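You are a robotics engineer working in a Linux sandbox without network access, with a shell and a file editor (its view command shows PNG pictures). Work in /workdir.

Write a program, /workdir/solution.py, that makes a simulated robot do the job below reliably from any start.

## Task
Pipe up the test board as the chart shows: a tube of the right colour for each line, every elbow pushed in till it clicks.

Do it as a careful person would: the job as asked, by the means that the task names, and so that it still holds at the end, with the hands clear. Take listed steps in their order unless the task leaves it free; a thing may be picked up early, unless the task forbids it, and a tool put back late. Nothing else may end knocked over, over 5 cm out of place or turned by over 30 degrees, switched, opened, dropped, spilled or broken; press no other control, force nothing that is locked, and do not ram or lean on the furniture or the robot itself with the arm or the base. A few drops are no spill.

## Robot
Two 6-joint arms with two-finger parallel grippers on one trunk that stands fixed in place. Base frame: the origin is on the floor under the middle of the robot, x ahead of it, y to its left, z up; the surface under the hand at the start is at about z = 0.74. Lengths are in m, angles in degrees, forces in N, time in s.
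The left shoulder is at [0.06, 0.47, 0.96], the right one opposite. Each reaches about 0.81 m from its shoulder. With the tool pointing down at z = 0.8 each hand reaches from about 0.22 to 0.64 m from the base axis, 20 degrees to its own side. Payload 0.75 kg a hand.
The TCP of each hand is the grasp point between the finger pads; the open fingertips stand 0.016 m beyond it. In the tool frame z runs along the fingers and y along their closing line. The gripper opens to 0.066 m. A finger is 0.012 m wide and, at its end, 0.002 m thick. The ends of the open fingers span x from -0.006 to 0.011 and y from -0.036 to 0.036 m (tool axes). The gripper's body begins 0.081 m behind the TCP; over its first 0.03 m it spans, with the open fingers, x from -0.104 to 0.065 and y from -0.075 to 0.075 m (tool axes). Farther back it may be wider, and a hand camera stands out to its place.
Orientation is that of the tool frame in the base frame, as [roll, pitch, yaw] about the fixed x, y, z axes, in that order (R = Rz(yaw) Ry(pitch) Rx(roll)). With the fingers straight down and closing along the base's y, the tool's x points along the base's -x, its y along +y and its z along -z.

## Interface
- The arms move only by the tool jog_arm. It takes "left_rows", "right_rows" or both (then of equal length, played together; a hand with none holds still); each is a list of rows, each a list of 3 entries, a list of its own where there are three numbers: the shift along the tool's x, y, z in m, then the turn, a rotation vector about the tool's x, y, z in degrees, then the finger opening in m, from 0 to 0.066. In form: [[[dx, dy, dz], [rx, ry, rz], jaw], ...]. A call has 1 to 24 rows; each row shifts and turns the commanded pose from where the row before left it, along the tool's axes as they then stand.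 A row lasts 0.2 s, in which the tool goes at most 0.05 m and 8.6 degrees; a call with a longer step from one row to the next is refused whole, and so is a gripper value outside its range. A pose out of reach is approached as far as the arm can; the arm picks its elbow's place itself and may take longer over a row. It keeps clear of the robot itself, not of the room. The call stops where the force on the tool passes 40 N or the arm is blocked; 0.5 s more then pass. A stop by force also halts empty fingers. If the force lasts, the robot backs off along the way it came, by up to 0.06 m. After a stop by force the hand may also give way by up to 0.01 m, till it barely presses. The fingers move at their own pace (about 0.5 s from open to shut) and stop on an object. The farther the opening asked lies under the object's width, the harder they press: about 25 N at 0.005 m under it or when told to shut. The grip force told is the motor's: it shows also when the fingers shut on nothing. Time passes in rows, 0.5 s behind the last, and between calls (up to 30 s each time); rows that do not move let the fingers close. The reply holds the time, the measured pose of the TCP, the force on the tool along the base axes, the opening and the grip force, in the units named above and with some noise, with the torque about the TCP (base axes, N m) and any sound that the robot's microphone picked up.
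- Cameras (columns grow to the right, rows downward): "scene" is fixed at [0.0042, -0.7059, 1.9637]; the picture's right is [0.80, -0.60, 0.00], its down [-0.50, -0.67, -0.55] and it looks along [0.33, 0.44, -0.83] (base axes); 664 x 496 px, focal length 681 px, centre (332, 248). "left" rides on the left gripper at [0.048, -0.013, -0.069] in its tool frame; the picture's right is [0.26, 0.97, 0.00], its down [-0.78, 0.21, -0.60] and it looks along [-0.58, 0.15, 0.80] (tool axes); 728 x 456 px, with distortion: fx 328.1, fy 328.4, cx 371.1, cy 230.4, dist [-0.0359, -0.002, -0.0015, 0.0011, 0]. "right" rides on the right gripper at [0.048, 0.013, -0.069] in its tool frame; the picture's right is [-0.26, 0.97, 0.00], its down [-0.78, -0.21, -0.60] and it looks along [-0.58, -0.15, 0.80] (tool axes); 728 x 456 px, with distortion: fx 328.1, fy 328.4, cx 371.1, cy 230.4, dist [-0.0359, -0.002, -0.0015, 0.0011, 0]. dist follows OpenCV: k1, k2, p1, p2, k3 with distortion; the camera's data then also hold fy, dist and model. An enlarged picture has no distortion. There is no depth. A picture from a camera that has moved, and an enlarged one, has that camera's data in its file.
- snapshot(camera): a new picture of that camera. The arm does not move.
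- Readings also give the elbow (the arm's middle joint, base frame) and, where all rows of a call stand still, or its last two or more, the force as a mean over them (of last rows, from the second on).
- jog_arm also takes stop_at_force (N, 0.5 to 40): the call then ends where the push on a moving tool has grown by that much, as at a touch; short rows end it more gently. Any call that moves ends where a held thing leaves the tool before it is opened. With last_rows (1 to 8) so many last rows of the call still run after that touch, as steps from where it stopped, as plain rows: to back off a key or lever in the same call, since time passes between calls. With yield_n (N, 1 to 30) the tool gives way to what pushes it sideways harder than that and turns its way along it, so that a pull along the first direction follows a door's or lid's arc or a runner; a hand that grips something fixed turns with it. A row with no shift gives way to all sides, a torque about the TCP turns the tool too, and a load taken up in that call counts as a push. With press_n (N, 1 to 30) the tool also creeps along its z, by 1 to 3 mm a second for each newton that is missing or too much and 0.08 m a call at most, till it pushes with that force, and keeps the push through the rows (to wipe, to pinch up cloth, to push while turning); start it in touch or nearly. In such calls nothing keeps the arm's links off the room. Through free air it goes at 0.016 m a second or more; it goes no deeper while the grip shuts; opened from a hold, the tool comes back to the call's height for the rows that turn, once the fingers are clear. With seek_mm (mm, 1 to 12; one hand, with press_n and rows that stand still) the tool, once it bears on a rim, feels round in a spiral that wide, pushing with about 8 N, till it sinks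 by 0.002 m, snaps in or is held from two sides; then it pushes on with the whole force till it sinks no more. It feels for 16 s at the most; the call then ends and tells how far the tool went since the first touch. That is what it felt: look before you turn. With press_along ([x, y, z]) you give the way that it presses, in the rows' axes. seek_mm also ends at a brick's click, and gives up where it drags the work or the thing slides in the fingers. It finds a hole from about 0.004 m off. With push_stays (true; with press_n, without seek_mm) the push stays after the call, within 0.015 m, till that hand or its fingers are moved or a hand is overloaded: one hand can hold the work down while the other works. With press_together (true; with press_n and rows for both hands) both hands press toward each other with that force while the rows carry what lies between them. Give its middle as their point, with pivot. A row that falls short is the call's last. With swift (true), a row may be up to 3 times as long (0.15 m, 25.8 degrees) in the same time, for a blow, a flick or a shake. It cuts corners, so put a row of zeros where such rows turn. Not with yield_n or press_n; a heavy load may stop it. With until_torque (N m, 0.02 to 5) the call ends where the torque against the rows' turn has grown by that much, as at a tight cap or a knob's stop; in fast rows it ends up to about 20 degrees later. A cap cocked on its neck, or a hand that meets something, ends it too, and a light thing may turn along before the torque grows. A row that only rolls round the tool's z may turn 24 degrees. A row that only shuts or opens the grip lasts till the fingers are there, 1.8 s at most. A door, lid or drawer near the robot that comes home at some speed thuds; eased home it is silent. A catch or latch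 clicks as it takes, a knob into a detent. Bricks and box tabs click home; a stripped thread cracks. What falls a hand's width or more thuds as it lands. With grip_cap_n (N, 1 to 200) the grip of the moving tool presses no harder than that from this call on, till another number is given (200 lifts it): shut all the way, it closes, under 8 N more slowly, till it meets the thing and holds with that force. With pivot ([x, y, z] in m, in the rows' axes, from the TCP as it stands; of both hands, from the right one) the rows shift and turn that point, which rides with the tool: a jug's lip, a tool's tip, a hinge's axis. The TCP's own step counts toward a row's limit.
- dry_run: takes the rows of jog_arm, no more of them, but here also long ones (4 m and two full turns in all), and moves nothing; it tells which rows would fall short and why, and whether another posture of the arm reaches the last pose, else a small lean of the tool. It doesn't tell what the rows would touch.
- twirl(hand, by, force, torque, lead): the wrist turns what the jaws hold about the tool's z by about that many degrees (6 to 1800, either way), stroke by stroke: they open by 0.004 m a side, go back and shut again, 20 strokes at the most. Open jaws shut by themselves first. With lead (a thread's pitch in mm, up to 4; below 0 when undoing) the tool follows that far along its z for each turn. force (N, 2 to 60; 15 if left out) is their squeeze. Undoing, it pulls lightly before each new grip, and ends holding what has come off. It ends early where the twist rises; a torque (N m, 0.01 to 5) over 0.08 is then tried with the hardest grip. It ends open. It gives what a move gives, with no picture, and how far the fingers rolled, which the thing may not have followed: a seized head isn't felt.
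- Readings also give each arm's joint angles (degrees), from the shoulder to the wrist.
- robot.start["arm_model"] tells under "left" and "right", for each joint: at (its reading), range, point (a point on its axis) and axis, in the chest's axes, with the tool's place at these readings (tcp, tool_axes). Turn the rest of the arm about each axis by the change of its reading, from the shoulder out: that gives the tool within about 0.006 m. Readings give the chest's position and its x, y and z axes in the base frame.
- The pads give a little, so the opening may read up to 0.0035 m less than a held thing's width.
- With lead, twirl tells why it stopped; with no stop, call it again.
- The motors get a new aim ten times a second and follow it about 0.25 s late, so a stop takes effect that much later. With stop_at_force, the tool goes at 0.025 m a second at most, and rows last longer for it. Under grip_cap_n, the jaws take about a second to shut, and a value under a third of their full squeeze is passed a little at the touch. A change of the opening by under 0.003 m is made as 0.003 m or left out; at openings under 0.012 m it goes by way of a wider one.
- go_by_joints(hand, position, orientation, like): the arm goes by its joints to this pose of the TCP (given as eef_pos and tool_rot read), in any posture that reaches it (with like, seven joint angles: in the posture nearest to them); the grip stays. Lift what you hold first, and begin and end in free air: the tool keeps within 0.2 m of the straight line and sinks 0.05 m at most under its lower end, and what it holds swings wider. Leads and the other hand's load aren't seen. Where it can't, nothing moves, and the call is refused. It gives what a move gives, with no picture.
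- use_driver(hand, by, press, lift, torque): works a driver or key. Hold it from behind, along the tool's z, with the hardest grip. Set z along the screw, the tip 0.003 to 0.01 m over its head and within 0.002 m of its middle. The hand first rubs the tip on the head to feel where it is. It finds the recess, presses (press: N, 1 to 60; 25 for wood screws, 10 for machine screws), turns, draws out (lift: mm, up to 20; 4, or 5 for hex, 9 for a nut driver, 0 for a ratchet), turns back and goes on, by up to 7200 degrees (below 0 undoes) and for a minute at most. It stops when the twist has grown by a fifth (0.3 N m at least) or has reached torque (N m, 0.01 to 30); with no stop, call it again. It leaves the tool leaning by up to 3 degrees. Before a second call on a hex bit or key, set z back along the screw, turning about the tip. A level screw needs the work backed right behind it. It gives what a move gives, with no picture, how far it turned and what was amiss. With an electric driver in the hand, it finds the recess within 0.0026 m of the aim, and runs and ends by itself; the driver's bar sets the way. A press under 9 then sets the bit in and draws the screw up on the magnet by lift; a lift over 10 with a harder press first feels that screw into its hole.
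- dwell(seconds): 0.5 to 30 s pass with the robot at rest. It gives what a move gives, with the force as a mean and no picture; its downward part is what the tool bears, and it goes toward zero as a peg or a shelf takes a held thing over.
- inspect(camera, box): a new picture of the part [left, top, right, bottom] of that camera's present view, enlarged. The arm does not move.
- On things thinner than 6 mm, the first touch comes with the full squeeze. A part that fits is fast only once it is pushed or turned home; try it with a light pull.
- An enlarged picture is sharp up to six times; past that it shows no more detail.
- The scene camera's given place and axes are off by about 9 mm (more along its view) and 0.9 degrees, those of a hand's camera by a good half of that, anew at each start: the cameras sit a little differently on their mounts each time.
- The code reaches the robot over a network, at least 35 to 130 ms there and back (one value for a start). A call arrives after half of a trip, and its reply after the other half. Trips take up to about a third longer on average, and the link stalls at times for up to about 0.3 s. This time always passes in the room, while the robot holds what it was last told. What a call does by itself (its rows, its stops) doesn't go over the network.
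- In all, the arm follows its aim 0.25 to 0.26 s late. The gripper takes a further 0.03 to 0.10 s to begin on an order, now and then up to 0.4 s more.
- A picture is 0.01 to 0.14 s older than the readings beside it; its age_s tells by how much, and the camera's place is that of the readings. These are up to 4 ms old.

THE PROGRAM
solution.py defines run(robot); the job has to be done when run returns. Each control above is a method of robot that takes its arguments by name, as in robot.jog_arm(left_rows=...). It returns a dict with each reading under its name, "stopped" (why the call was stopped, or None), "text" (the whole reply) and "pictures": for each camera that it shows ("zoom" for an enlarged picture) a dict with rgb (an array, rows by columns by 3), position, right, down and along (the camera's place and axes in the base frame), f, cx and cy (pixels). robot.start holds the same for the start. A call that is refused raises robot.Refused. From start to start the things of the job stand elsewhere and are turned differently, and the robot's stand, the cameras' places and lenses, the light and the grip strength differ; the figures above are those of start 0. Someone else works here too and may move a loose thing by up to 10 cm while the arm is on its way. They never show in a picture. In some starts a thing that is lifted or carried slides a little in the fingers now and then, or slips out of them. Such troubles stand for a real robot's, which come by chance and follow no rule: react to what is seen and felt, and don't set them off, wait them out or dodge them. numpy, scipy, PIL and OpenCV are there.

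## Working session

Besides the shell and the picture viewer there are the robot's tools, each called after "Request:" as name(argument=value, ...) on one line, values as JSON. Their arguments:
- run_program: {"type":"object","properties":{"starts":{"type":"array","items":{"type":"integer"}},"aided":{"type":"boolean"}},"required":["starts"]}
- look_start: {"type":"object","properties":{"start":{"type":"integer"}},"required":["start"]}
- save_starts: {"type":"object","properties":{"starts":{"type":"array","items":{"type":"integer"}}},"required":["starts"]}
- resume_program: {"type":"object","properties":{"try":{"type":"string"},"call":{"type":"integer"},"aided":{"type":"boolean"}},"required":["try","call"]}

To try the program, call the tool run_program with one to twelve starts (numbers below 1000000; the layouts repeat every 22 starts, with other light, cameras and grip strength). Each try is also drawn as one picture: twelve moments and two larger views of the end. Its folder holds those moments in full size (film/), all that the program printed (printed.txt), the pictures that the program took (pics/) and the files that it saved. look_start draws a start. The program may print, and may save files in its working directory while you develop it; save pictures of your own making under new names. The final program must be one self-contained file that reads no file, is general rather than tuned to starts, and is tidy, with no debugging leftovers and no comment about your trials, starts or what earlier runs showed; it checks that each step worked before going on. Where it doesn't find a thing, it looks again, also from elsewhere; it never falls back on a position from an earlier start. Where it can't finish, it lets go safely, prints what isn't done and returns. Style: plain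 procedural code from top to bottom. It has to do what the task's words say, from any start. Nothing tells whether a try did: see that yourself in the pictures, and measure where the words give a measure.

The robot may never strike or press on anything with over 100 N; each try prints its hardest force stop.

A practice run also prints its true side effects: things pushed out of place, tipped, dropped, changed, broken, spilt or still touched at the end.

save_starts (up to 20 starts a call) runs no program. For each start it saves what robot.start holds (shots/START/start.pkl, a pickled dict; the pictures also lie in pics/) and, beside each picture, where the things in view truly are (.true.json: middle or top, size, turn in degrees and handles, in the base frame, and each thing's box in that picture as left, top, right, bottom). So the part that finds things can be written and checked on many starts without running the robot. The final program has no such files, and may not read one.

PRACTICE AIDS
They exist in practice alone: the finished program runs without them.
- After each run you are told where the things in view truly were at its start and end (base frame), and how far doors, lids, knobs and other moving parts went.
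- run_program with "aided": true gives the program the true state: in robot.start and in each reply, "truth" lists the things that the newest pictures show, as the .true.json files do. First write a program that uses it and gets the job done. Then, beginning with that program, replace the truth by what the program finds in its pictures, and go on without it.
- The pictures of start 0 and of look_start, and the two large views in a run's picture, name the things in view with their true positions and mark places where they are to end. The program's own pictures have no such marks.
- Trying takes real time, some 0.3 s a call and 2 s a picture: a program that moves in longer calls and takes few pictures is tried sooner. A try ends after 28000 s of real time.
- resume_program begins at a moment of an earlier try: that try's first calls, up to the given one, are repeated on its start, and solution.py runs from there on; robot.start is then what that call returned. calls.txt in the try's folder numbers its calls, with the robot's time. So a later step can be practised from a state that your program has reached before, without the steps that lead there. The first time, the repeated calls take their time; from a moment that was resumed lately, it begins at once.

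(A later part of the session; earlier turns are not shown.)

```bash
cd /workdir && wc -l src/*.py && cat src/a_head.py src/b_move.py
```

```text
  145 src/a_head.py
  135 src/b_move.py
  199 src/b_room.py
   87 src/c_camera.py
  151 src/d_board.py
  155 src/e_elbow.py
  144 src/f_table.py
   75 src/f_z_chart.py
  286 src/g_take.py
  135 src/h_pick.py
  152 src/i_insert.py
   25 src/y_note.py
  147 src/z_main.py
 1836 total
import itertools
import time
from types import SimpleNamespace as Record

import cv2
import numpy as np
from scipy.spatial.transform import Rotation

cv2.setNumThreads(1)
DEG = np.pi / 180
HANDS = ("left", "right")
OTHER = {"left": "right", "right": "left"}
UP = np.array([0.0, 0.0, 1.0])
world = Record()  # all that the program knows; filled by begin()


class Setback(Exception):
    """A step did not work out; the caller makes things safe and tries again."""


# ---------------------------------------------------------------- geometry

def unit(v):
    return v / np.maximum(np.linalg.norm(v, axis=-1, keepdims=True), 1e-12)


def length(v):
    return np.linalg.norm(v, axis=-1)


def turn(axis, angle):
    """Rotation matrices about the x, y or z axis (0, 1, 2)."""
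    angle = np.asarray(angle, float)
    i, j = (axis + 1) % 3, (axis + 2) % 3
    rot = np.zeros(angle.shape + (3, 3))
    rot[..., axis, axis] = 1
    rot[..., i, i] = rot[..., j, j] = np.cos(angle)
    rot[..., j, i] = np.sin(angle)
    rot[..., i, j] = -rot[..., j, i]
    return rot


def frame(rot=np.eye(3), origin=(0, 0, 0)):
    rot, origin = np.asarray(rot, float), np.asarray(origin, float)
    pose = np.zeros(np.broadcast_shapes(rot.shape[:-2], origin.shape[:-1]) + (4, 4))
    pose[..., :3, :3], pose[..., :3, 3], pose[..., 3, 3] = rot, origin, 1
    return pose


def inverse(pose):
    rot = np.swapaxes(pose[..., :3, :3], -1, -2)
    return frame(rot, -(rot @ pose[..., :3, 3:])[..., 0])


def place(pose, points):
    """Points given in the frame(s) `pose`, in the outer frame."""
    points = np.asarray(points, float)
    if points.ndim == 1:
        return pose[..., :3, :3] @ points + pose[..., :3, 3]
    return points @ np.swapaxes(pose[..., :3, :3], -1, -2) + pose[..., None, :3, 3]


def shifted(pose, shift):
    return frame(pose[..., :3, :3], pose[..., :3, 3] + shift)


def nudge(v):
    """The frame(s) of a rotation vector v[:3] and a shift v[3:]."""
    return frame(Rotation.from_rotvec(v[..., :3]).as_matrix(), v[..., 3:6])


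def rotvec(rot):
    return Rotation.from_matrix(rot).as_rotvec()


def misfit(a, b):
    """Distance and angle between two poses."""
    return length(a[:3, 3] - b[:3, 3]), length(rotvec(a[:3, :3].T @ b[:3, :3]))


def angle_between(a, b):
    return np.arccos(np.clip(np.sum(unit(a) * unit(b), axis=-1), -1, 1))


# ---------------------------------------------------------------- arm kinematics

SIDE = {"left": -1, "right": 1}
UPPER_ARM = np.array([0.05955, 0.0, 0.3])
FOREARM, WRIST_TO_TCP = 0.3, 0.1997
JOINT_LOW = np.array([-170, -100, 20, -168, 14, -170]) * DEG
JOINT_HIGH = np.array([170, 66, 170, 168, 121, 170]) * DEG


def arm_chain(hand, q):
    """The arm's middle joint, its wrist and the tool's pose at joint angles q."""
    side = SIDE[hand]
    base = turn(2, side * q[..., 0])
    fore = base @ turn(1, q[..., 1] + q[..., 2])
    rot = fore @ turn(2, side * q[..., 3]) @ turn(1, q[..., 4]) @ turn(2, side * q[..., 5])
    middle = world.shoulder[hand] + base @ turn(1, q[..., 1]) @ UPPER_ARM
    wrist = middle + FOREARM * fore[..., 2]
    return middle, wrist, frame(rot, wrist + WRIST_TO_TCP * rot[..., 2])


def forward(hand, q):
    return arm_chain(hand, q)[2]


def solve_joints(hand, pose):
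    """Joint angles for the tool pose(s), and the margin to the nearest joint limit."""
    side, upper = SIDE[hand], length(UPPER_ARM)
    kink = np.arctan2(UPPER_ARM[0], UPPER_ARM[2])
    wrist = pose[..., :3, 3] - WRIST_TO_TCP * pose[..., :3, 2] - world.shoulder[hand]
    cosine = (length(wrist) ** 2 - upper ** 2 - FOREARM ** 2) / (2 * upper * FOREARM)
    bend = np.arccos(np.clip(cosine, -1, 1))
    swing = np.arctan2(wrist[..., 1], wrist[..., 0])
    lean = (np.arctan2(length(wrist[..., :2]), wrist[..., 2])
            - np.arctan2(FOREARM * np.sin(bend), upper + FOREARM * np.cos(bend)))
    rest = np.swapaxes(turn(2, swing) @ turn(1, lean + bend), -1, -2) @ pose[..., :3, :3]
    q = np.stack([side * swing, lean - kink, bend + kink,
                  side * np.arctan2(rest[..., 1, 2], rest[..., 0, 2]),
                  np.arccos(np.clip(rest[..., 2, 2], -1, 1)),
                  side * np.arctan2(rest[..., 2, 1], -rest[..., 2, 0])], axis=-1)
    return q, np.where(cosine > 1, -1.0, joint_margin(hand, q))


def joint_margin(hand, q):
    read = q - world.offset[hand]
    return np.minimum(read - JOINT_LOW, JOINT_HIGH - read).min(axis=-1)


def joints_for_reading(hand, near, pose):
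    """The joint readings near `near` that go with the finer reading of the tool's pose."""
    poses = forward(hand, near + np.vstack([np.zeros(6), 1e-5 * np.eye(6)]))
    poses = np.concatenate([poses, pose[None]])
    gaps = np.hstack([(poses[1:, :3, 3] - poses[0, :3, 3]) / 1e-4,
                      rotvec(poses[1:, :3, :3] @ poses[0, :3, :3].T) / (0.04 * DEG)])
    slope = gaps[:6].T / 1e-5
    return near + np.linalg.solve(slope.T @ slope + np.eye(6) / (0.1 * DEG) ** 2, slope.T @ gaps[6])


def tool_pose(point, tilt, heading, roll):
    """The tool at `point`, tilted from straight down toward `heading`, rolled about itself."""
    return frame(turn(2, heading) @ turn(1, np.pi - np.asarray(tilt)) @ turn(2, roll), point)


# ---------------------------------------------------------------- moving

JAW_OPEN = 0.066
STICTION = np.array([0.15, 0.85, 0.35, 0.15, 0.15, 0.2]) * DEG  # half of each joint's dead band


def read_pose(reply, hand):
    rot = Rotation.from_euler("xyz", reply[hand + "_tool_rot"], degrees=True).as_matrix()
    return frame(rot, reply[hand + "_eef_pos"])


def take_readings(reply):
    world.reply = reply
    for hand in HANDS:
        near = np.delete(reply[hand + "_joint angles"], 2) * DEG
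        world.read[hand] = joints_for_reading(hand, near, read_pose(reply, hand))
    return reply


def joints(hand):
    return world.read[hand] + world.offset[hand]


def tool(hand):
    """Where the tool truly is."""
    return forward(hand, joints(hand))


def opening(hand):
    return world.reply[hand + "_opening"]


def sag(hand, q):
    """How far a joint's command has to lead for the arm's weight alone."""
    reach = length(forward(hand, q)[..., :2, 3] - world.shoulder[hand][:2])
    lead = np.zeros(np.shape(q))
    lead[..., 1] = -(1.6 * reach - 0.3) * DEG
    return lead


def rows_between(poses, jaw):
    steps = inverse(poses[:-1]) @ poses[1:]
    return [[step[:3, 3].tolist(), (rotvec(step[:3, :3]) / DEG).tolist(), jaw] for step in steps]


def spread(hand, path, stride):
    """Commanded poses along a path of joint angles, eased and spaced for rows of `stride`."""
    fine = np.linspace(0, len(path) - 1, 24 * len(path))
    dense = np.stack([np.interp(fine, np.arange(len(path)), column) for column in path.T], axis=1)
    poses = forward(hand, dense)
    steps = inverse(poses[:-1]) @ poses[1:]
    cost = np.maximum.reduce([length(steps[:, :3, 3]) / stride,
                              length(rotvec(steps[:, :3, :3])) / (7.5 * DEG),
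                              np.abs(np.diff(dense, axis=0)).max(axis=1) / (12 * DEG)])
    return dense, np.concatenate([[0], np.cumsum(cost + 1e-9)])


def send(paths, stride=0.04, rest=0, **options):
    """Play paths of commanded joint angles, one for each hand that is to move."""
    spreads = {hand: spread(hand, np.vstack([world.command[hand], path]), stride)
               for hand, path in paths.items()}
    count = int(max(cost[-1] for _, cost in spreads.values()) * 1.05) + 1
    speed = np.concatenate([[0.5], np.ones(count - 1), [0.5]]) if count > 1 else np.ones(1)
    share = np.concatenate([[0], np.cumsum(speed) / speed.sum(), np.ones(rest)])
    plans = {hand: np.stack([np.interp(share * cost[-1], cost, column) for column in dense.T], axis=1)
             for hand, (dense, cost) in spreads.items()}
    for first in range(0, len(share) - 1, 24):
        parts = {hand: plan[first:first + 25] for hand, plan in plans.items()}
        rows = {hand + "_rows": rows_between(forward(hand, part), world.jaw[hand])
                for hand, part in parts.items()}
        reply = take_readings(world.robot.jog_arm(**rows, **options))
        for hand, part in parts.items():
            world.command[hand] = world.read[hand] if reply["stopped"] else part[-1]
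        if reply["stopped"]:
            break
    return reply


def commands_for(hand, path):
    """Commands that bring the joints along `path` in spite of their weight and friction."""
    path = np.vstack([joints(hand), path])
    lead = world.command[hand] - world.read[hand] - sag(hand, path[0])
    commands = []
    for before, after in zip(path[:-1], path[1:]):
        step = after - before
        wanted = np.sign(step) * np.where(np.abs(step) > 2 * DEG, STICTION,
                                          np.maximum(np.sign(step) * lead, 0.8 * STICTION))
        lead = lead + np.minimum(np.abs(step) / (0.1 * DEG), 1) * (wanted - lead)
        commands.append(after - world.offset[hand] + sag(hand, after) + lead)
    return np.array(commands)


def follow(paths, **options):
    """Move along paths of true joint angles."""
    reply = send({hand: commands_for(hand, path) for hand, path in paths.items()}, **options)
    if reply["stopped"]:
        raise Setback("the arm was stopped: " + reply["stopped"])


def straight(hand, target, start=None):
    """Joint angles along the straight way to a tool pose, or None where it cannot be gone."""
    start = tool(hand) if start is None else start
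    distance, angle = misfit(start, target)
    share = np.linspace(0, 1, int(max(distance / 0.02, angle / (8 * DEG))) + 2)[:, None]
    rot = Rotation.from_rotvec(share * rotvec(start[:3, :3].T @ target[:3, :3])).as_matrix()
    poses = frame(start[:3, :3] @ rot, start[:3, 3] + share * (target[:3, 3] - start[:3, 3]))
    q, margin = solve_joints(hand, poses)
    if margin[1:].min() < min(margin[0], 0) - 3 * DEG or np.abs(np.diff(q, axis=0)).max() > 45 * DEG:
        return None
    return q[1:]


def glide(hand, target, **options):
    path = straight(hand, target)
    if path is None:
        raise Setback("a pose is out of reach")
    follow({hand: path}, **options)


def settle(hand, target, tolerance=0.0008, tries=5):
    """Bring the fingertips to a pose in free air, correcting by the readings."""
    for _ in range(tries):
        distance, angle = misfit(tool(hand), target)
        if distance < tolerance and angle < 1.5 * DEG:
            break
        glide(hand, target, stride=0.015)
    return misfit(tool(hand), target)[0]


def set_jaw(hand, width, **options):
    world.jaw[hand] = float(width)
    rows = [[[0, 0, 0], [0, 0, 0], float(width)]] * 2
    return take_readings(world.robot.jog_arm(**{hand + "_rows": rows}, **options))
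```

```bash
cd /workdir && cat src/b_room.py src/c_camera.py
```

```text
# ---------------------------------------------------------------- keeping clear

TABLE_Z, PORT_HEIGHT = 0.74, 0.033
TIP = 0.016  # from the tool's point to the fingertips
# What is screwed to the table, in mm from the board: x from and to, y from and to, height.
FIXTURES = np.array([
    (-155, 170, -128, 98, 10), (-143, 163, -120, 92, 30), (-27, 13, 43, 83, 42), (130, 158, -105, 12, 45),
    (-372, -180, 106, 137, 18), (-372, -180, -166, -134, 18), (194, 340, 106, 137, 18), (194, 340, -166, -134, 18),
    (-800, -440, 92, 140, 135), (-800, -460, -15, 35, 40), (-800, -440, -114, -60, 50)]) / 1000


def hand_balls(hand, jaw):
    """Balls (x, y, z, radius) in the tool's frame that fill the gripper; the fingers come first."""
    balls = []
    for z in (14.6, 11, 6, 0, -8, -18, -31, -46, -64):
        half, radius = min(6 + 0.3 * (16 - z), 25), min(1 + 0.22 * (16 - z), 15)
        balls += [(x, side * (jaw * 500 + radius), z, radius) for side in (-1, 1)
                  for x in np.linspace(radius - half, half - radius, int(0.7 * half / radius) + 1 + (z < 0))]
    balls += [(x, y, -95, 19) for x in (-6, 14) for y in (-61, -30, 0, 30, 61)]
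    balls += [(53, 13 * SIDE[hand], -79, 16), (-87, -8, -116, 30), (-87, 8, -116, 30), (-48, 0, -122, 22),
              (0, 0, -125, 30), (0, 0, -160, 40), (0, 0, -200, 40)]
    return np.array(balls) / 1000


FINGER_BALLS = int((hand_balls("left", 0)[:, 2] > -0.07).sum())


def arm_balls(hand, q, jaw=None):
    """Middles and radii of the balls that fill a hand and its forearm."""
    middle, wrist, pose = arm_chain(hand, q)
    balls = hand_balls(hand, opening(hand) if jaw is None else jaw)
    forearm = wrist[..., None, :] + np.linspace(0.15, 1, 6)[:, None] * (middle - wrist)[..., None, :]
    return np.concatenate([place(pose, balls[:, :3]), forearm], axis=-2), np.append(balls[:, 3], [0.04] * 6)


def ball_gaps(first, second):
    """The least gap between two sets of balls."""
    a, b = np.float32(first[0] - [0.45, 0, 0.9]), np.float32(second[0] - [0.45, 0, 0.9])
    squares = (a * a).sum(-1)[..., None] + (b * b).sum(-1)[..., None, :] - 2 * a @ np.swapaxes(b, -1, -2)
    return (np.sqrt(np.maximum(squares, 0)) - np.float32(first[1][:, None] + second[1])).min(axis=(-2, -1))


def box_distance(points, low, high):
    return length(np.maximum(np.maximum(np.asarray(low) - points, points - high), 0))


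def room_distance(points):
    """How far points are from the table and from all that stands on it."""
    flat = points.reshape(-1, 3)
    x, y, z = np.float32(place(inverse(world.board), flat) + PORT_HEIGHT * UP).T
    distance = np.minimum(z, box_distance(place(inverse(world.chart[0]), flat), *world.chart[1:]))
    for left, right, front, back, top in np.float32(FIXTURES):
        distance = np.minimum(distance, np.sqrt((x - np.clip(x, left, right)) ** 2 + (y - np.clip(y, front, back)) ** 2
                                                + np.maximum(z - top, 0) ** 2))
    return distance.reshape(points.shape[:-1])


def room_gaps(balls):
    return (room_distance(balls[0]) - balls[1]).min(axis=-1)


def gaps_at(postures, jaws={}):
    """The least gap of the arms to the room and to one another; an arm not named stays as it is."""
    balls = {hand: arm_balls(hand, postures.get(hand, joints(hand)), jaws.get(hand)) for hand in HANDS}
    gaps = ball_gaps(balls["left"], balls["right"])
    for hand in postures:
        gaps = np.minimum(gaps, room_gaps(balls[hand]))
    return gaps


def reach_with_wrist(hand, points, wrists):
    """Joint angles that bring the tool to points with the wrist's three angles given."""
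    upper, kink = length(UPPER_ARM), np.arctan2(UPPER_ARM[0], UPPER_ARM[2])
    fore = FOREARM * UP + WRIST_TO_TCP * (turn(2, SIDE[hand] * wrists[..., 0]) @ turn(1, wrists[..., 1]))[..., 2]
    span, crook = length(fore[..., ::2]), np.arctan2(fore[..., 0], fore[..., 2])
    x, y, z = np.moveaxis(points - world.shoulder[hand], -1, 0)
    out = np.sqrt(np.maximum(x * x + y * y - fore[..., 1] ** 2, 1e-6))
    bend = np.arccos(np.clip((out * out + z * z - upper ** 2 - span ** 2) / (2 * upper * span), -1, 1))
    lean = np.arctan2(out, z) - np.arctan2(span * np.sin(bend), upper + span * np.cos(bend))
    swing = np.arctan2(y, x) - np.arctan2(fore[..., 1], out)
    return np.concatenate([np.stack([SIDE[hand] * swing, lean - kink, bend + kink - crook], axis=-1), wrists], axis=-1)


def leg(starts, ends):
    """Paths on which the tools go straight while the wrists turn evenly."""
    spans = {hand: [np.append(forward(hand, q)[:3, 3], q[3:]) for q in (starts[hand], ends[hand])] for hand in ends}
    count = max(length(b[:3] - a[:3]) / 0.015 + np.abs(b[3:] - a[3:]).max() / (7 * DEG) for a, b in spans.values())
    lines = {hand: np.linspace(a, b, int(count) + 2) for hand, (a, b) in spans.items()}
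    return {hand: reach_with_wrist(hand, line[:, :3], line[:, 3:]) for hand, line in lines.items()}


def plan_route(goals, room=0.015):
    """Paths to goal postures that keep clear of everything, by way of a third posture if need be."""
    starts = {hand: joints(hand) for hand in goals}

    def slack(paths):
        margin = np.min([joint_margin(hand, path) for hand, path in paths.items()], axis=0)
        return np.array([gaps_at(paths) - room, load_slack(paths), 0.1 * margin])

    first, last = (slack({hand: q[None] for hand, q in postures.items()}) for postures in (starts, goals))

    def is_free(paths, low_start, low_end):
        values = slack(paths)
        steps = np.arange(values.shape[1])
        least = np.minimum(np.minimum(low_start + 0.002 * steps, low_end + 0.002 * steps[::-1]) - 0.002, 0)
        return np.all(values >= least)

    paths = leg(starts, goals)
    if is_free(paths, first, last):
        return paths
    for attempt in range(300):
        stray, share = min(0.2 + attempt / 80, 1.5), world.dice.choice([0, 1, world.dice.uniform(), world.dice.uniform()])
        together = world.dice.normal([0, 0, 0.05], 0.07, 3)
        via = {}
        for hand, path in paths.items():
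            q = path[int(share * (len(path) - 1))]
            via[hand] = reach_with_wrist(hand, forward(hand, q)[:3, 3] + stray * (together + world.dice.normal(0, 0.04, 3)),
                                         q[3:] + stray * world.dice.normal(0, 0.5, 3))
        if slack({hand: q[None] for hand, q in via.items()}).min() > 0:
            there, on = leg(starts, via), leg(via, goals)
            if is_free(there, first, 0) and is_free(on, 0, last):
                return {hand: np.vstack([there[hand], on[hand][1:]]) for hand in goals}
    return None


TUBE_LENGTH = 0.268  # from the middle of one elbow to the other's
OUTLET = np.array([0.028, 0, 0])  # in an elbow's frame, where its tube can begin to bend
SPAN = 0.215  # the most that two such outlets can be apart


def outlet(hand, q):
    """Where the long part of the tube leaves a hand."""
    return place(forward(hand, q), world.grip[hand].outlet)


def load_slack(postures):
    """How far the tube in the hands is from being pulled taut, dragged or wound round an arm."""
    both = {hand: postures.get(hand, joints(hand)) for hand in HANDS}
    ends = [outlet(hand, q) for hand, q in both.items() if world.grip[hand]]
    slack = np.ones(np.broadcast_shapes(*[q.shape[:-1] for q in both.values()]))
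    if not ends:
        return slack
    hangs = len(ends) == 1 and world.anchor is None
    if len(ends) == 1:
        ends.append(ends[0] + world.hanging if hangs else world.anchor)
    share = np.linspace(0, 1, 24)
    tube = ends[0][..., None, :] + share[:, None] * (ends[1] - ends[0])[..., None, :], 0.004 + 0.015 * share * hangs
    carried = any(world.grip[hand] for hand in postures)
    for hand, q in (both if carried else postures).items():
        slack = np.minimum(slack, ball_gaps(tube, arm_balls(hand, q)) - (0 if world.grip[hand] else 0.008))
    if not carried:
        return slack
    return np.minimum(slack, room_gaps(tube) - 0.04 if hangs else world.span - length(ends[1] - ends[0]))


def go(goals, **options):
    """Move the arms to goal postures; False if no way was found."""
    paths = plan_route(goals)
    if paths:
        follow({hand: path[1:] for hand, path in paths.items()}, **options)
    return bool(paths)


def travel(hand, target, **options):
    q, margin = solve_joints(hand, target)
    if margin < -2 * DEG or not go({hand: q}, **options):
        raise Setback(f"the {hand} arm finds no free way")


def posture_cost(hand, poses):
    """Joint angles for tool poses and how awkward they are; infinite where out of reach."""
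    q, margin = solve_joints(hand, poses)
    return q, np.where(margin > 3 * DEG, np.exp(-np.abs(margin) / (8 * DEG)), np.inf)


def best_postures(poses, costs, room=0.02, fixed={}):
    """Numbers and joint angles of the tool poses at which all is clear, the cheapest first."""
    postures = {}
    for hand in poses:
        postures[hand], awkward = posture_cost(hand, poses[hand])
        costs = costs + awkward + 0.15 * length(postures[hand] - joints(hand))
    order = np.argsort(costs)[:min(np.isfinite(costs).sum(), 1000)]
    for first in range(0, len(order), 100):
        batch = {hand: q[order[first:first + 100]] for hand, q in postures.items()}
        both = {**{hand: q[None] for hand, q in fixed.items()}, **batch}
        clear = [room_gaps(arm_balls(hand, q)) > room for hand, q in batch.items()]
        clear += [ball_gaps(*[arm_balls(hand, both.get(hand, joints(hand))) for hand in HANDS]) > room, load_slack(both) > 0.002]
        for n in np.nonzero(np.all(clear, axis=0))[0]:
            yield order[first + n], {**fixed, **{hand: q[n] for hand, q in batch.items()}}


def go_to_first(choices, what, **options):
    """Go to the first of the postures to which there is a way; returns its number."""
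    for number, goals in itertools.islice(choices, 8):
        if go(goals, **options):
            return number
    raise Setback("no way was found to " + what)

# ---------------------------------------------------------------- pictures

def nominal_mount(hand):
    side = SIDE[hand]
    right = unit(np.array([-0.2558 * side, 0.9667, 0.0]))
    along = unit(np.array([-0.5769, -0.1527 * side, 0.8024]))
    return frame(np.column_stack([right, np.cross(along, right), along]),
                 [0.0478, 0.01265 * side, -0.06935])


def given_pose(picture):
    u, _, v = np.linalg.svd(np.column_stack([picture["right"], picture["down"], picture["along"]]))
    return frame(u @ v, picture["position"])


def camera_at(hand, q):
    return forward(hand, q) @ world.mount[hand]


def make_view(hand, picture):
    given = shifted(given_pose(picture), -world.camera_bias[hand])
    world.read[hand] = joints_for_reading(hand, world.read[hand], given @ inverse(nominal_mount(hand)))
    fingers = [[part[:FINGER_BALLS] for part in arm_balls(side, joints(side))] for side in HANDS]
    return Record(hand=hand, rgb=picture["rgb"], read=world.read[hand], pose=camera_at(hand, joints(hand)),
                  fingers=[np.concatenate(parts) for parts in zip(*fingers)],
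                  focal=np.array([picture["f"], picture.get("fy", picture["f"])]),
                  centre=np.array([picture["cx"], picture["cy"]]), dist=picture.get("dist"))


def project(view, points, pose=None):
    """Pixels of points in a view; `pose` puts the camera elsewhere."""
    local = place(inverse(view.pose if pose is None else pose), points)
    xy = local[..., :2] / np.maximum(local[..., 2:], 1e-3)
    if view.dist is not None:
        k1, k2, p1, p2, k3 = view.dist
        x, y = xy[..., 0], xy[..., 1]
        r = np.minimum(x * x + y * y, 3)
        gain = 1 + r * (k1 + r * (k2 + r * k3))
        xy = np.stack([x * gain + 2 * p1 * x * y + p2 * (r + 2 * x * x),
                       y * gain + p1 * (r + 2 * y * y) + 2 * p2 * x * y], axis=-1)
    return xy * view.focal + view.centre


def rays(view, pixels):
    xy = (np.asarray(pixels, float).reshape(-1, 2) - view.centre) / view.focal
    if view.dist is not None and len(xy):
        xy = cv2.undistortPoints(xy[:, None], np.eye(3), np.asarray(view.dist, float))[:, 0]
    return unit(np.column_stack([xy, np.ones(len(xy))]) @ view.pose[:3, :3].T)


def in_picture(view, pixels, border=0):
    size = np.array(view.rgb.shape[1::-1])
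    return np.all((pixels >= border) & (pixels <= size - 1 - border), axis=-1)


def behind_fingers(view, points):
    sights, (middles, radii) = points - view.pose[:3, 3], view.fingers
    middles = middles - view.pose[:3, 3]
    along = np.minimum(unit(sights) @ middles.T, length(sights)[:, None])
    return np.any(length(along[..., None] * unit(sights)[:, None] - middles) < radii + 0.0012, axis=1)


def snapshot(hand):
    return make_view(hand, world.robot.snapshot(camera=hand)["pictures"][hand])


def close_up(hand, point, radius):
    """An enlarged picture of what lies within `radius` of a point; None if it is out of view."""
    lens, camera = world.lens[hand], camera_at(hand, joints(hand))
    depth = place(inverse(camera), point)[2]
    size = np.array(lens.rgb.shape[1::-1])
    middle = project(lens, point, camera)
    if depth < 0.02 or not in_picture(lens, middle, 2):
        return None
    half = size * np.clip(radius * lens.focal[0] / depth / size[1], 1 / 12, 1 / 2)
    middle = np.clip(middle, half, size - half)
    box = np.concatenate([middle - half, middle + half]).round().astype(int).tolist()
    return make_view(hand, world.robot.inspect(camera=hand, box=box)["pictures"]["zoom"])


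def flatten(view, plane, xs, ys, image=None):
    """The picture as it lies on the x-y plane of the frame `plane`."""
    grid = np.stack([*np.meshgrid(xs, ys), np.zeros((len(ys), len(xs)))], axis=-1)
    pixels = project(view, place(plane, grid)).astype(np.float32)
    return cv2.remap(view.rgb if image is None else image, pixels[..., 0], pixels[..., 1], cv2.INTER_LINEAR)
```

```bash
cd /workdir && cat src/d_board.py src/e_elbow.py
```

```text
# ---------------------------------------------------------------- the board, and calibration on it

# The ports' mouths in the board's frame: x to the right, y away from the robot.
PORTS = {name: np.array([x, y, 0]) / 1000 for name, (x, y) in {
    "1": (-109, 48), "2": (-109, -10), "3": (-109, -68), "G": (-49, 70), "C": (105, 74),
    "X": (-49, 0), "A": (-16, 0), "B": (17, 0), "P": (50, 0), "UP": (105, -6),
    "IN": (-49, -78), "OUT": (-13, -78), "AUX": (25, -78), "DOWN": (105, -66)}.items()}
PORT_POINTS = np.array(list(PORTS.values()))


def find_rings(view, plane, half_x, half_y, least_brass, step=0.0007):
    """Middles of the rings on a plane: concentric edges, inside a rim that is so much more yellow."""
    xs, ys = np.arange(-half_x, half_x, step), np.arange(-half_y, half_y, step)
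    image = cv2.GaussianBlur(flatten(view, plane, xs, ys).astype(np.float32), (0, 0), 0.6)
    dx, dy = cv2.Sobel(image, -1, 1, 0) / 8, cv2.Sobel(image, -1, 0, 1) / 8
    ones = np.ones(3, np.float32)
    xx, yy, xy = (dx * dx) @ ones, (dy * dy) @ ones, (dx * dy) @ ones
    power = xx + yy + 0.5 * cv2.GaussianBlur(xx + yy, (0, 0), 0.002 / step) + 6
    reach = int(0.009 / step)
    y, x = np.mgrid[-reach:reach + 1, -reach:reach + 1] * step * 1000
    radius, bearing = np.hypot(x, y), np.arctan2(y, x)
    weight = ((radius > 2.3) & (radius < 7.5)) / np.maximum(radius, 1)
    weight /= weight.sum()
    score = (cv2.filter2D((xx - yy) / power, -1, weight * np.cos(2 * bearing))
             + cv2.filter2D(2 * xy / power, -1, weight * np.sin(2 * bearing)))
    yellow = image @ np.float32([0.5, 0.5, -1]) / (image @ ones / 3 + 30)
    rim, core = (radius > 6.8) & (radius < 8.3), radius < 5.8
    brass = cv2.filter2D(yellow, -1, rim / rim.sum() - core / core.sum())
    peak = (score == cv2.dilate(score, np.ones((reach, reach)))) & (score > 0.28) & (brass > least_brass)
    i, j = np.nonzero(peak[1:-1, 1:-1])
    i, j = i + 1, j + 1
    across = (score[i, j + 1] - score[i, j - 1]) / (4 * score[i, j] - 2 * score[i, j + 1] - 2 * score[i, j - 1] + 1e-9)
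    along = (score[i + 1, j] - score[i - 1, j]) / (4 * score[i, j] - 2 * score[i + 1, j] - 2 * score[i - 1, j] + 1e-9)
    return np.column_stack([xs[j] + across * step, ys[i] + along * step, np.zeros(len(i))])


def match_ports(rings, max_shift, max_turn):
    """The best way to lay the ports over the rings: port numbers and ring numbers."""
    best, pairs = 0, ([], [])
    for angle in np.arange(-max_turn, max_turn + 1, 2) * DEG:
        for scale in (0.92, 0.96, 1, 1.04, 1.08):
            ports = scale * PORT_POINTS @ turn(2, angle).T
            shifts = (rings[:, None] - ports).reshape(-1, 3)
            shifts = shifts[length(shifts) < max_shift]
            if len(shifts):
                gaps = length((ports + shifts[:, None])[:, :, None] - rings)
                score = np.maximum(0, 1 - (gaps.min(axis=2) / 0.007) ** 2).sum(axis=1)
                if score.max() > best:
                    best, gaps = score.max(), gaps[score.argmax()]
                    found = np.nonzero(gaps.min(axis=1) < 0.007)[0]
                    pairs = found, gaps[found].argmin(axis=1)
    return pairs


def sight_ports(view, max_shift, max_turn):
    """Which ports a view shows and at which pixels; None if too few can be told."""
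    rings = find_rings(view, world.board, 0.125 + max_shift, 0.1 + max_shift, 0.04)
    ports, found = match_ports(rings, max_shift, max_turn)
    if len(ports) < 6:
        return None
    lens = Record(focal=view.focal, centre=view.centre, dist=view.dist)
    return Record(hand=view.hand, read=view.read, lens=lens, ports=ports,
                  pixels=project(view, place(world.board, rings[found])))


def fit_calibration(sightings):
    """Fit the board's pose, the joints' zero errors and the cameras' seats to all sightings."""
    arm_spread = [1 * DEG, 0.6 * DEG, 0.8 * DEG, 2.5 * DEG, 2 * DEG, 2.5 * DEG] + [0.4 * DEG] * 3 + [0.005] * 3
    spread_of = np.array([0.3, 0.1, 0.1, 0.0007] + 2 * arm_spread)

    def unpack(x):
        board = frame(turn(2, x[..., 0] - np.pi / 2), x[..., 1:4] + [0.46, -0.03, TABLE_Z + PORT_HEIGHT])
        return board, {hand: (x[..., at:at + 6], nominal_mount(hand) @ nudge(x[..., at + 6:at + 12]))
                       for hand, at in zip(HANDS, (4, 16))}

    def errors(x):
        board, arms = unpack(x)
        return np.concatenate([
            project(seen.lens, place(board, PORT_POINTS[seen.ports]),
                    forward(seen.hand, seen.read + arms[seen.hand][0]) @ arms[seen.hand][1]) - seen.pixels
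            for seen in sightings], axis=1)

    x = world.calibration
    for slack in (30, 10, 3, 1.5, 1, 1, 1):
        error = errors(x + np.vstack([np.zeros(28), 1e-6 * np.eye(28)]))
        weight = np.repeat(1 / (1 + (length(error[0]) / slack) ** 2), 2) / 0.5 ** 2
        slope = (error[1:] - error[0]).reshape(28, -1) / 1e-6
        x = x - np.linalg.solve((slope * weight) @ slope.T + np.diag(spread_of ** -2),
                                (slope * weight) @ error[0].ravel() + x / spread_of ** 2)
    world.calibration = x
    world.board, arms = unpack(x)
    for hand in HANDS:
        world.offset[hand], world.mount[hand] = arms[hand]
    return np.median(length(errors(x[None])))


def aim_camera(hand, point, distance, tilt, heading, roll, ahead=0.3, aside=0):
    """Tool pose(s) from which the hand's camera sees `point` ahead of the fingertips."""
    pose = tool_pose(np.zeros(3), tilt, heading, roll)
    camera = pose @ world.mount[hand]
    sight = unit(camera[..., :3, 2] - ahead * camera[..., :3, 1] + aside * camera[..., :3, 0])
    return shifted(pose, point - np.asarray(distance)[..., None] * sight - camera[..., :3, 3])


def outward(hand, point):
    """The heading from a hand's shoulder to a point."""
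    return np.arctan2(*(point - world.shoulder[hand])[1::-1])


def calibration_postures(hand, count):
    """Postures that look at the board and differ as much as they can in the wrist."""
    draw = np.random.default_rng(0).uniform
    middle = world.board[:3, 3]
    poses = aim_camera(hand, middle, draw(0.24, 0.36, 1500), draw(0, 55, 1500) * DEG,
                       outward(hand, middle) + draw(-100, 100, 1500) * DEG, draw(-np.pi, np.pi, 1500))
    q, margin = solve_joints(hand, poses)
    sight = unit(middle - (poses @ world.mount[hand])[:, :3, 3])
    q = q[(margin > 10 * DEG) & (sight[:, 2] < -0.72) & (poses[:, 2, 3] > 0.93) & (poses[:, 0, 3] < middle[0] + 0.03)]
    chosen = [q[np.argmin(length(q[:, 3:] - [0, 70 * DEG, 0]))]]
    while len(chosen) < count:
        gaps = length((q[:, None] - chosen) * [2, 2, 2, 1.3, 1.3, 0.6]).min(axis=1)
        chosen.append(q[gaps.argmax()])
    return sorted(chosen, key=lambda angles: angles[5])


def calibrate():
    """Find the board and learn from its ports how far the arms' readings are off."""
    sightings = []
    for hand in HANDS:
        park(OTHER[hand])
        for dx, dy in ((0, 0), (0, 0.07), (0, -0.07), (-0.06, 0), (0.06, 0)):
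            middle = world.board[:3, 3] + [dx, dy, 0]
            travel(hand, aim_camera(hand, middle, 0.33, 42 * DEG, outward(hand, middle), SIDE[hand] * 150 * DEG))
            seen = sight_ports(snapshot(hand), 0.14, 26)
            if seen and len(seen.ports) >= 8:
                break
        else:
            raise Setback("the board was not found")
        sightings.append(seen)
        fit_calibration(sightings)
        postures = calibration_postures(hand, 9)
        for number, q in enumerate(postures if joints(hand)[5] < 0 else postures[::-1]):
            travel(hand, forward(hand, q))
            seen = sight_ports(snapshot(hand), 0.04 if number < 4 else 0.02, 8)
            if seen:
                sightings.append(seen)
                error = fit_calibration(sightings)
        if sum(seen.hand == hand for seen in sightings) < 6 or error > 1:
            raise Setback("the arms could not be calibrated on the board")



# ---------------------------------------------------------------- seeing elbows

# A pixel's tint is its greenness and its yellowness. For each colour, the straight borders in that
# plane: weights of the two and an offset, scaled to give about 1 on the pure colour.
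COLOURS = {"red": [(-4.6, 0, -0.15)], "yellow": [(5.2, 2.3, -0.62), (-7, 7, -0.3)],
           "green": [(3.4, 0, -0.33), (5, -5, 0.5)], "blue": [(0, -2.6, 0)]}
# An elbow's frame has z along the stem and x along the arm. Its parts: axis, from, to, radius.
PLASTIC = [(2, -0.0057, 0.0166, 0.0065), (2, -0.007, 0.017, 0.0053), (0, 0, 0.0165, 0.0055)]
STEEL = [(2, 0.017, 0.0292, 0.003), (2, 0.029, 0.030, 0.0024), (0, 0.0165, 0.019, 0.0048)]
COLOURED = [(2, -0.0063, 0.0165, 0.0062), (0, 0, 0.0163, 0.0053), (0, 0.019, 0.026, 0.002)]
STEM_TIP = np.array([0, 0, 0.030])
BULK = np.array([0.0032, 0, 0.004])  # the middle of its plastic


def softened(view):
    return cv2.GaussianBlur(view.rgb.astype(np.float32), (0, 0), 0.7)


def colour_strength(view, colour):
    red, green, blue = cv2.split(softened(view))
    bright = np.maximum(np.maximum(np.maximum(red, green), blue) + 20, 80)
    greenness, yellowness = (green - 0.59 * red - 0.41 * blue) / bright, (0.5 * (red + green) - blue) / bright
    return np.min([a * greenness + b * yellowness + c for a, b, c in COLOURS[colour]], axis=0)


def stands_out(strength, least):
    """Where a colour is strong, up to the middle of its blurred edges."""
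    window = np.ones((7, 7))
    return strength > np.clip((cv2.dilate(strength, window) + cv2.erode(strength, window)) / 2, least, 0.7)


def has_colour(view, colour):
    return stands_out(colour_strength(view, colour), 0.48)


def depth_in(mask):
    """For each pixel, how far it lies inside a mask; negative outside."""
    mask = cv2.morphologyEx(mask.astype(np.uint8), cv2.MORPH_CLOSE, np.ones((3, 3)))
    return cv2.distanceTransform(mask, cv2.DIST_L2, 5) - cv2.distanceTransform(1 - mask, cv2.DIST_L2, 5)


def sample(image, pixels):
    spots = np.float32(pixels).reshape(-1, 2)
    rows = len(spots) // 1000 + 1
    spots = np.resize(spots, (rows, 1000, 2))
    values = cv2.remap(image, spots, None, cv2.INTER_LINEAR, borderMode=cv2.BORDER_REPLICATE)
    return values.reshape(rows * 1000, -1)[:pixels.size // 2].reshape(pixels.shape[:-1] + image.shape[2:])


def pixel_size(view, points):
    return place(inverse(view.pose), points)[..., 2] / view.focal[0]


def ray_gaps(view, elbows, directions, parts):
    """By how much each ray of a view misses the parts of the elbow(s); negative if it hits."""
    eye = np.float32(place(inverse(elbows), view.pose[:3, 3]))[..., None]
    ray = np.float32(np.swapaxes(elbows[..., :3, :3], -1, -2)) @ np.float32(directions.T)
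    gaps = []
    for axis, low, high, radius in parts:
        (o, p, q), (a, b, c) = ([v[..., (axis + k) % 3, :] for k in range(3)] for v in (eye, ray))
        across = np.sqrt(b * b + c * c) + 1e-6
        side = np.abs(p * c - q * b) / across
        end = (np.abs(o - a * (p * b + q * c) / across ** 2 - (low + high) / 2) - (high - low) / 2) * across
        squash = np.abs(a) + 0.02
        cap = np.maximum(end, 0) / squash
        rim = np.sqrt(cap * cap + side * side) + 1e-9
        gaps.append(np.maximum((rim - radius) * rim / np.sqrt((cap / squash) ** 2 + side * side + 1e-18),
                               np.minimum(end - squash * radius, 0) - np.maximum(rim - radius, 0)))
    return np.min(gaps, axis=0)


def improve(poses, errors, slack, stiffness):
    """One robust Gauss-Newton step for each pose; `errors` gives the errors of a stack of poses."""
    probes = np.vstack([np.zeros(6), np.diag([0.01] * 3 + [0.0001] * 3)])
    error = errors(poses[:, None] @ nudge(probes))
    slope = (error[:, 1:] - error[:, :1]) / probes[1:].sum(axis=1)[:, None]
    weighted = slope / (1 + (error[:, :1] / slack) ** 2)
    step = np.linalg.solve(weighted @ np.swapaxes(slope, 1, 2) + np.diag(stiffness),
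                           -weighted @ error[:, 0, :, None])[..., 0]
    return poses @ nudge(step), np.log1p((error[:, 0] / slack) ** 2).mean(axis=1)


def match_elbow(views, colour, guesses, dark=0.3):
    """Of many guesses at an elbow's pose, the one that grows into the best match with the pictures."""
    middle = place(guesses, BULK).mean(axis=0)
    disc = np.mgrid[-0.024:0.024:0.0018, -0.024:0.024:0.0018].reshape(2, -1).T
    disc = disc[length(disc) < 0.024]
    patches = []
    for view in views:
        scale = pixel_size(view, middle)
        pixels = project(view, middle) + disc / scale
        pixels = pixels[in_picture(view, pixels)]
        lit = sample(softened(view), pixels).max(axis=-1) > 64
        patches.append((view, rays(view, pixels), -scale * sample(depth_in(has_colour(view, colour)), pixels),
                        np.where(lit, 1, dark)))

    for blur, keep in zip([0.003] * 4 + [0.002] * 2 + [0.0012] * 3, (96, 48, 24, 16, 12, 8, 6, 4, 1)):
        def errors(poses):
            return np.concatenate([
                weight * (np.tanh(ray_gaps(view, poses, directions, COLOURED) / blur) - np.tanh(gaps / blur))
                for view, directions, gaps, weight in patches], axis=-1)
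        guesses, cost = improve(guesses, errors, 1.0, [8] * 3 + [1e5] * 3)
        guesses = guesses[np.argsort(cost)[:keep]]
    return guesses[0], cost.min()


def skin(parts):
    """Points all over the parts' round faces."""
    angle = np.arange(0, 360, 10) * DEG
    return np.concatenate([np.roll(np.column_stack([np.full(36, at), radius * np.cos(angle), radius * np.sin(angle)]), axis, axis=1)
                           for axis, low, high, radius in parts for at in np.linspace(low, high, int((high - low) / 0.001) + 1)])


def find_edges(view, elbow, colour, reach):
    """Rays through the picture's edges near the outline of an elbow, and the share of it that shows."""
    points = np.vstack([skin(PLASTIC), skin(STEEL)])
    pixels = project(view, place(elbow, points))
    gap, right, down = (ray_gaps(view, elbow, rays(view, pixels + step), PLASTIC + STEEL) for step in ((0, 0), (1, 0), (0, 1)))
    outer = (gap > -0.00004) & in_picture(view, pixels, 2)
    outer[outer] = ~behind_fingers(view, place(elbow, points[outer]))
    plastic = (np.arange(len(points)) < len(skin(PLASTIC)))[outer]
    normals = unit(np.column_stack([right - gap, down - gap])[outer]) / pixel_size(view, elbow[:3, 3])
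    offsets = np.linspace(-reach, reach, 25)

    def profile(image, shift):
        return sample(image, pixels[outer][:, None] + (offsets + shift)[:, None] * normals[:, None])

    image, mask = cv2.GaussianBlur(view.rgb.astype(np.float32), (0, 0), 0.8), np.float32(has_colour(view, colour))
    contrast = length(profile(image, 0.0002) - profile(image, -0.0002))
    inside = np.maximum(profile(mask, -0.001), profile(mask, -0.002))
    contrast *= np.where(plastic[:, None], inside * (1 - profile(mask, 0.0005)), 1 - inside)
    best = (contrast * np.exp(-0.5 * (offsets / reach) ** 2)).argmax(axis=1)
    found = (contrast.max(axis=1) > 12) & (best > 0) & (best < 24)
    return rays(view, (pixels[outer] + offsets[best, None] * normals)[found]), found.mean() if len(found) else 0


def sharpen_elbow(views, colour, elbow, stiffness=(1e-5,) * 3 + (0.05,) * 3):
    """An elbow's pose fitted to the edges in the pictures, and the share of its outline that fits."""
    for reach in (0.002, 0.0015, 0.001, 0.0007):
        edges = [find_edges(view, elbow, colour, reach) for view in views]

        def errors(poses):
            return np.concatenate([ray_gaps(view, poses, directions, PLASTIC + STEEL)
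                                   for view, (directions, _) in zip(views, edges)], axis=-1)
        for _ in range(3):
            elbow = improve(elbow[None], errors, reach / 4, stiffness)[0][0]
    return elbow, np.mean([share for _, share in edges]) * np.mean(np.abs(errors(elbow)) < 0.0004)


def any_way_round(middle):
    """Guesses at the pose of an elbow of which only the place is known."""
    rot = Rotation.random(200, random_state=0).as_matrix()
    return frame(rot, middle - rot @ BULK)
```

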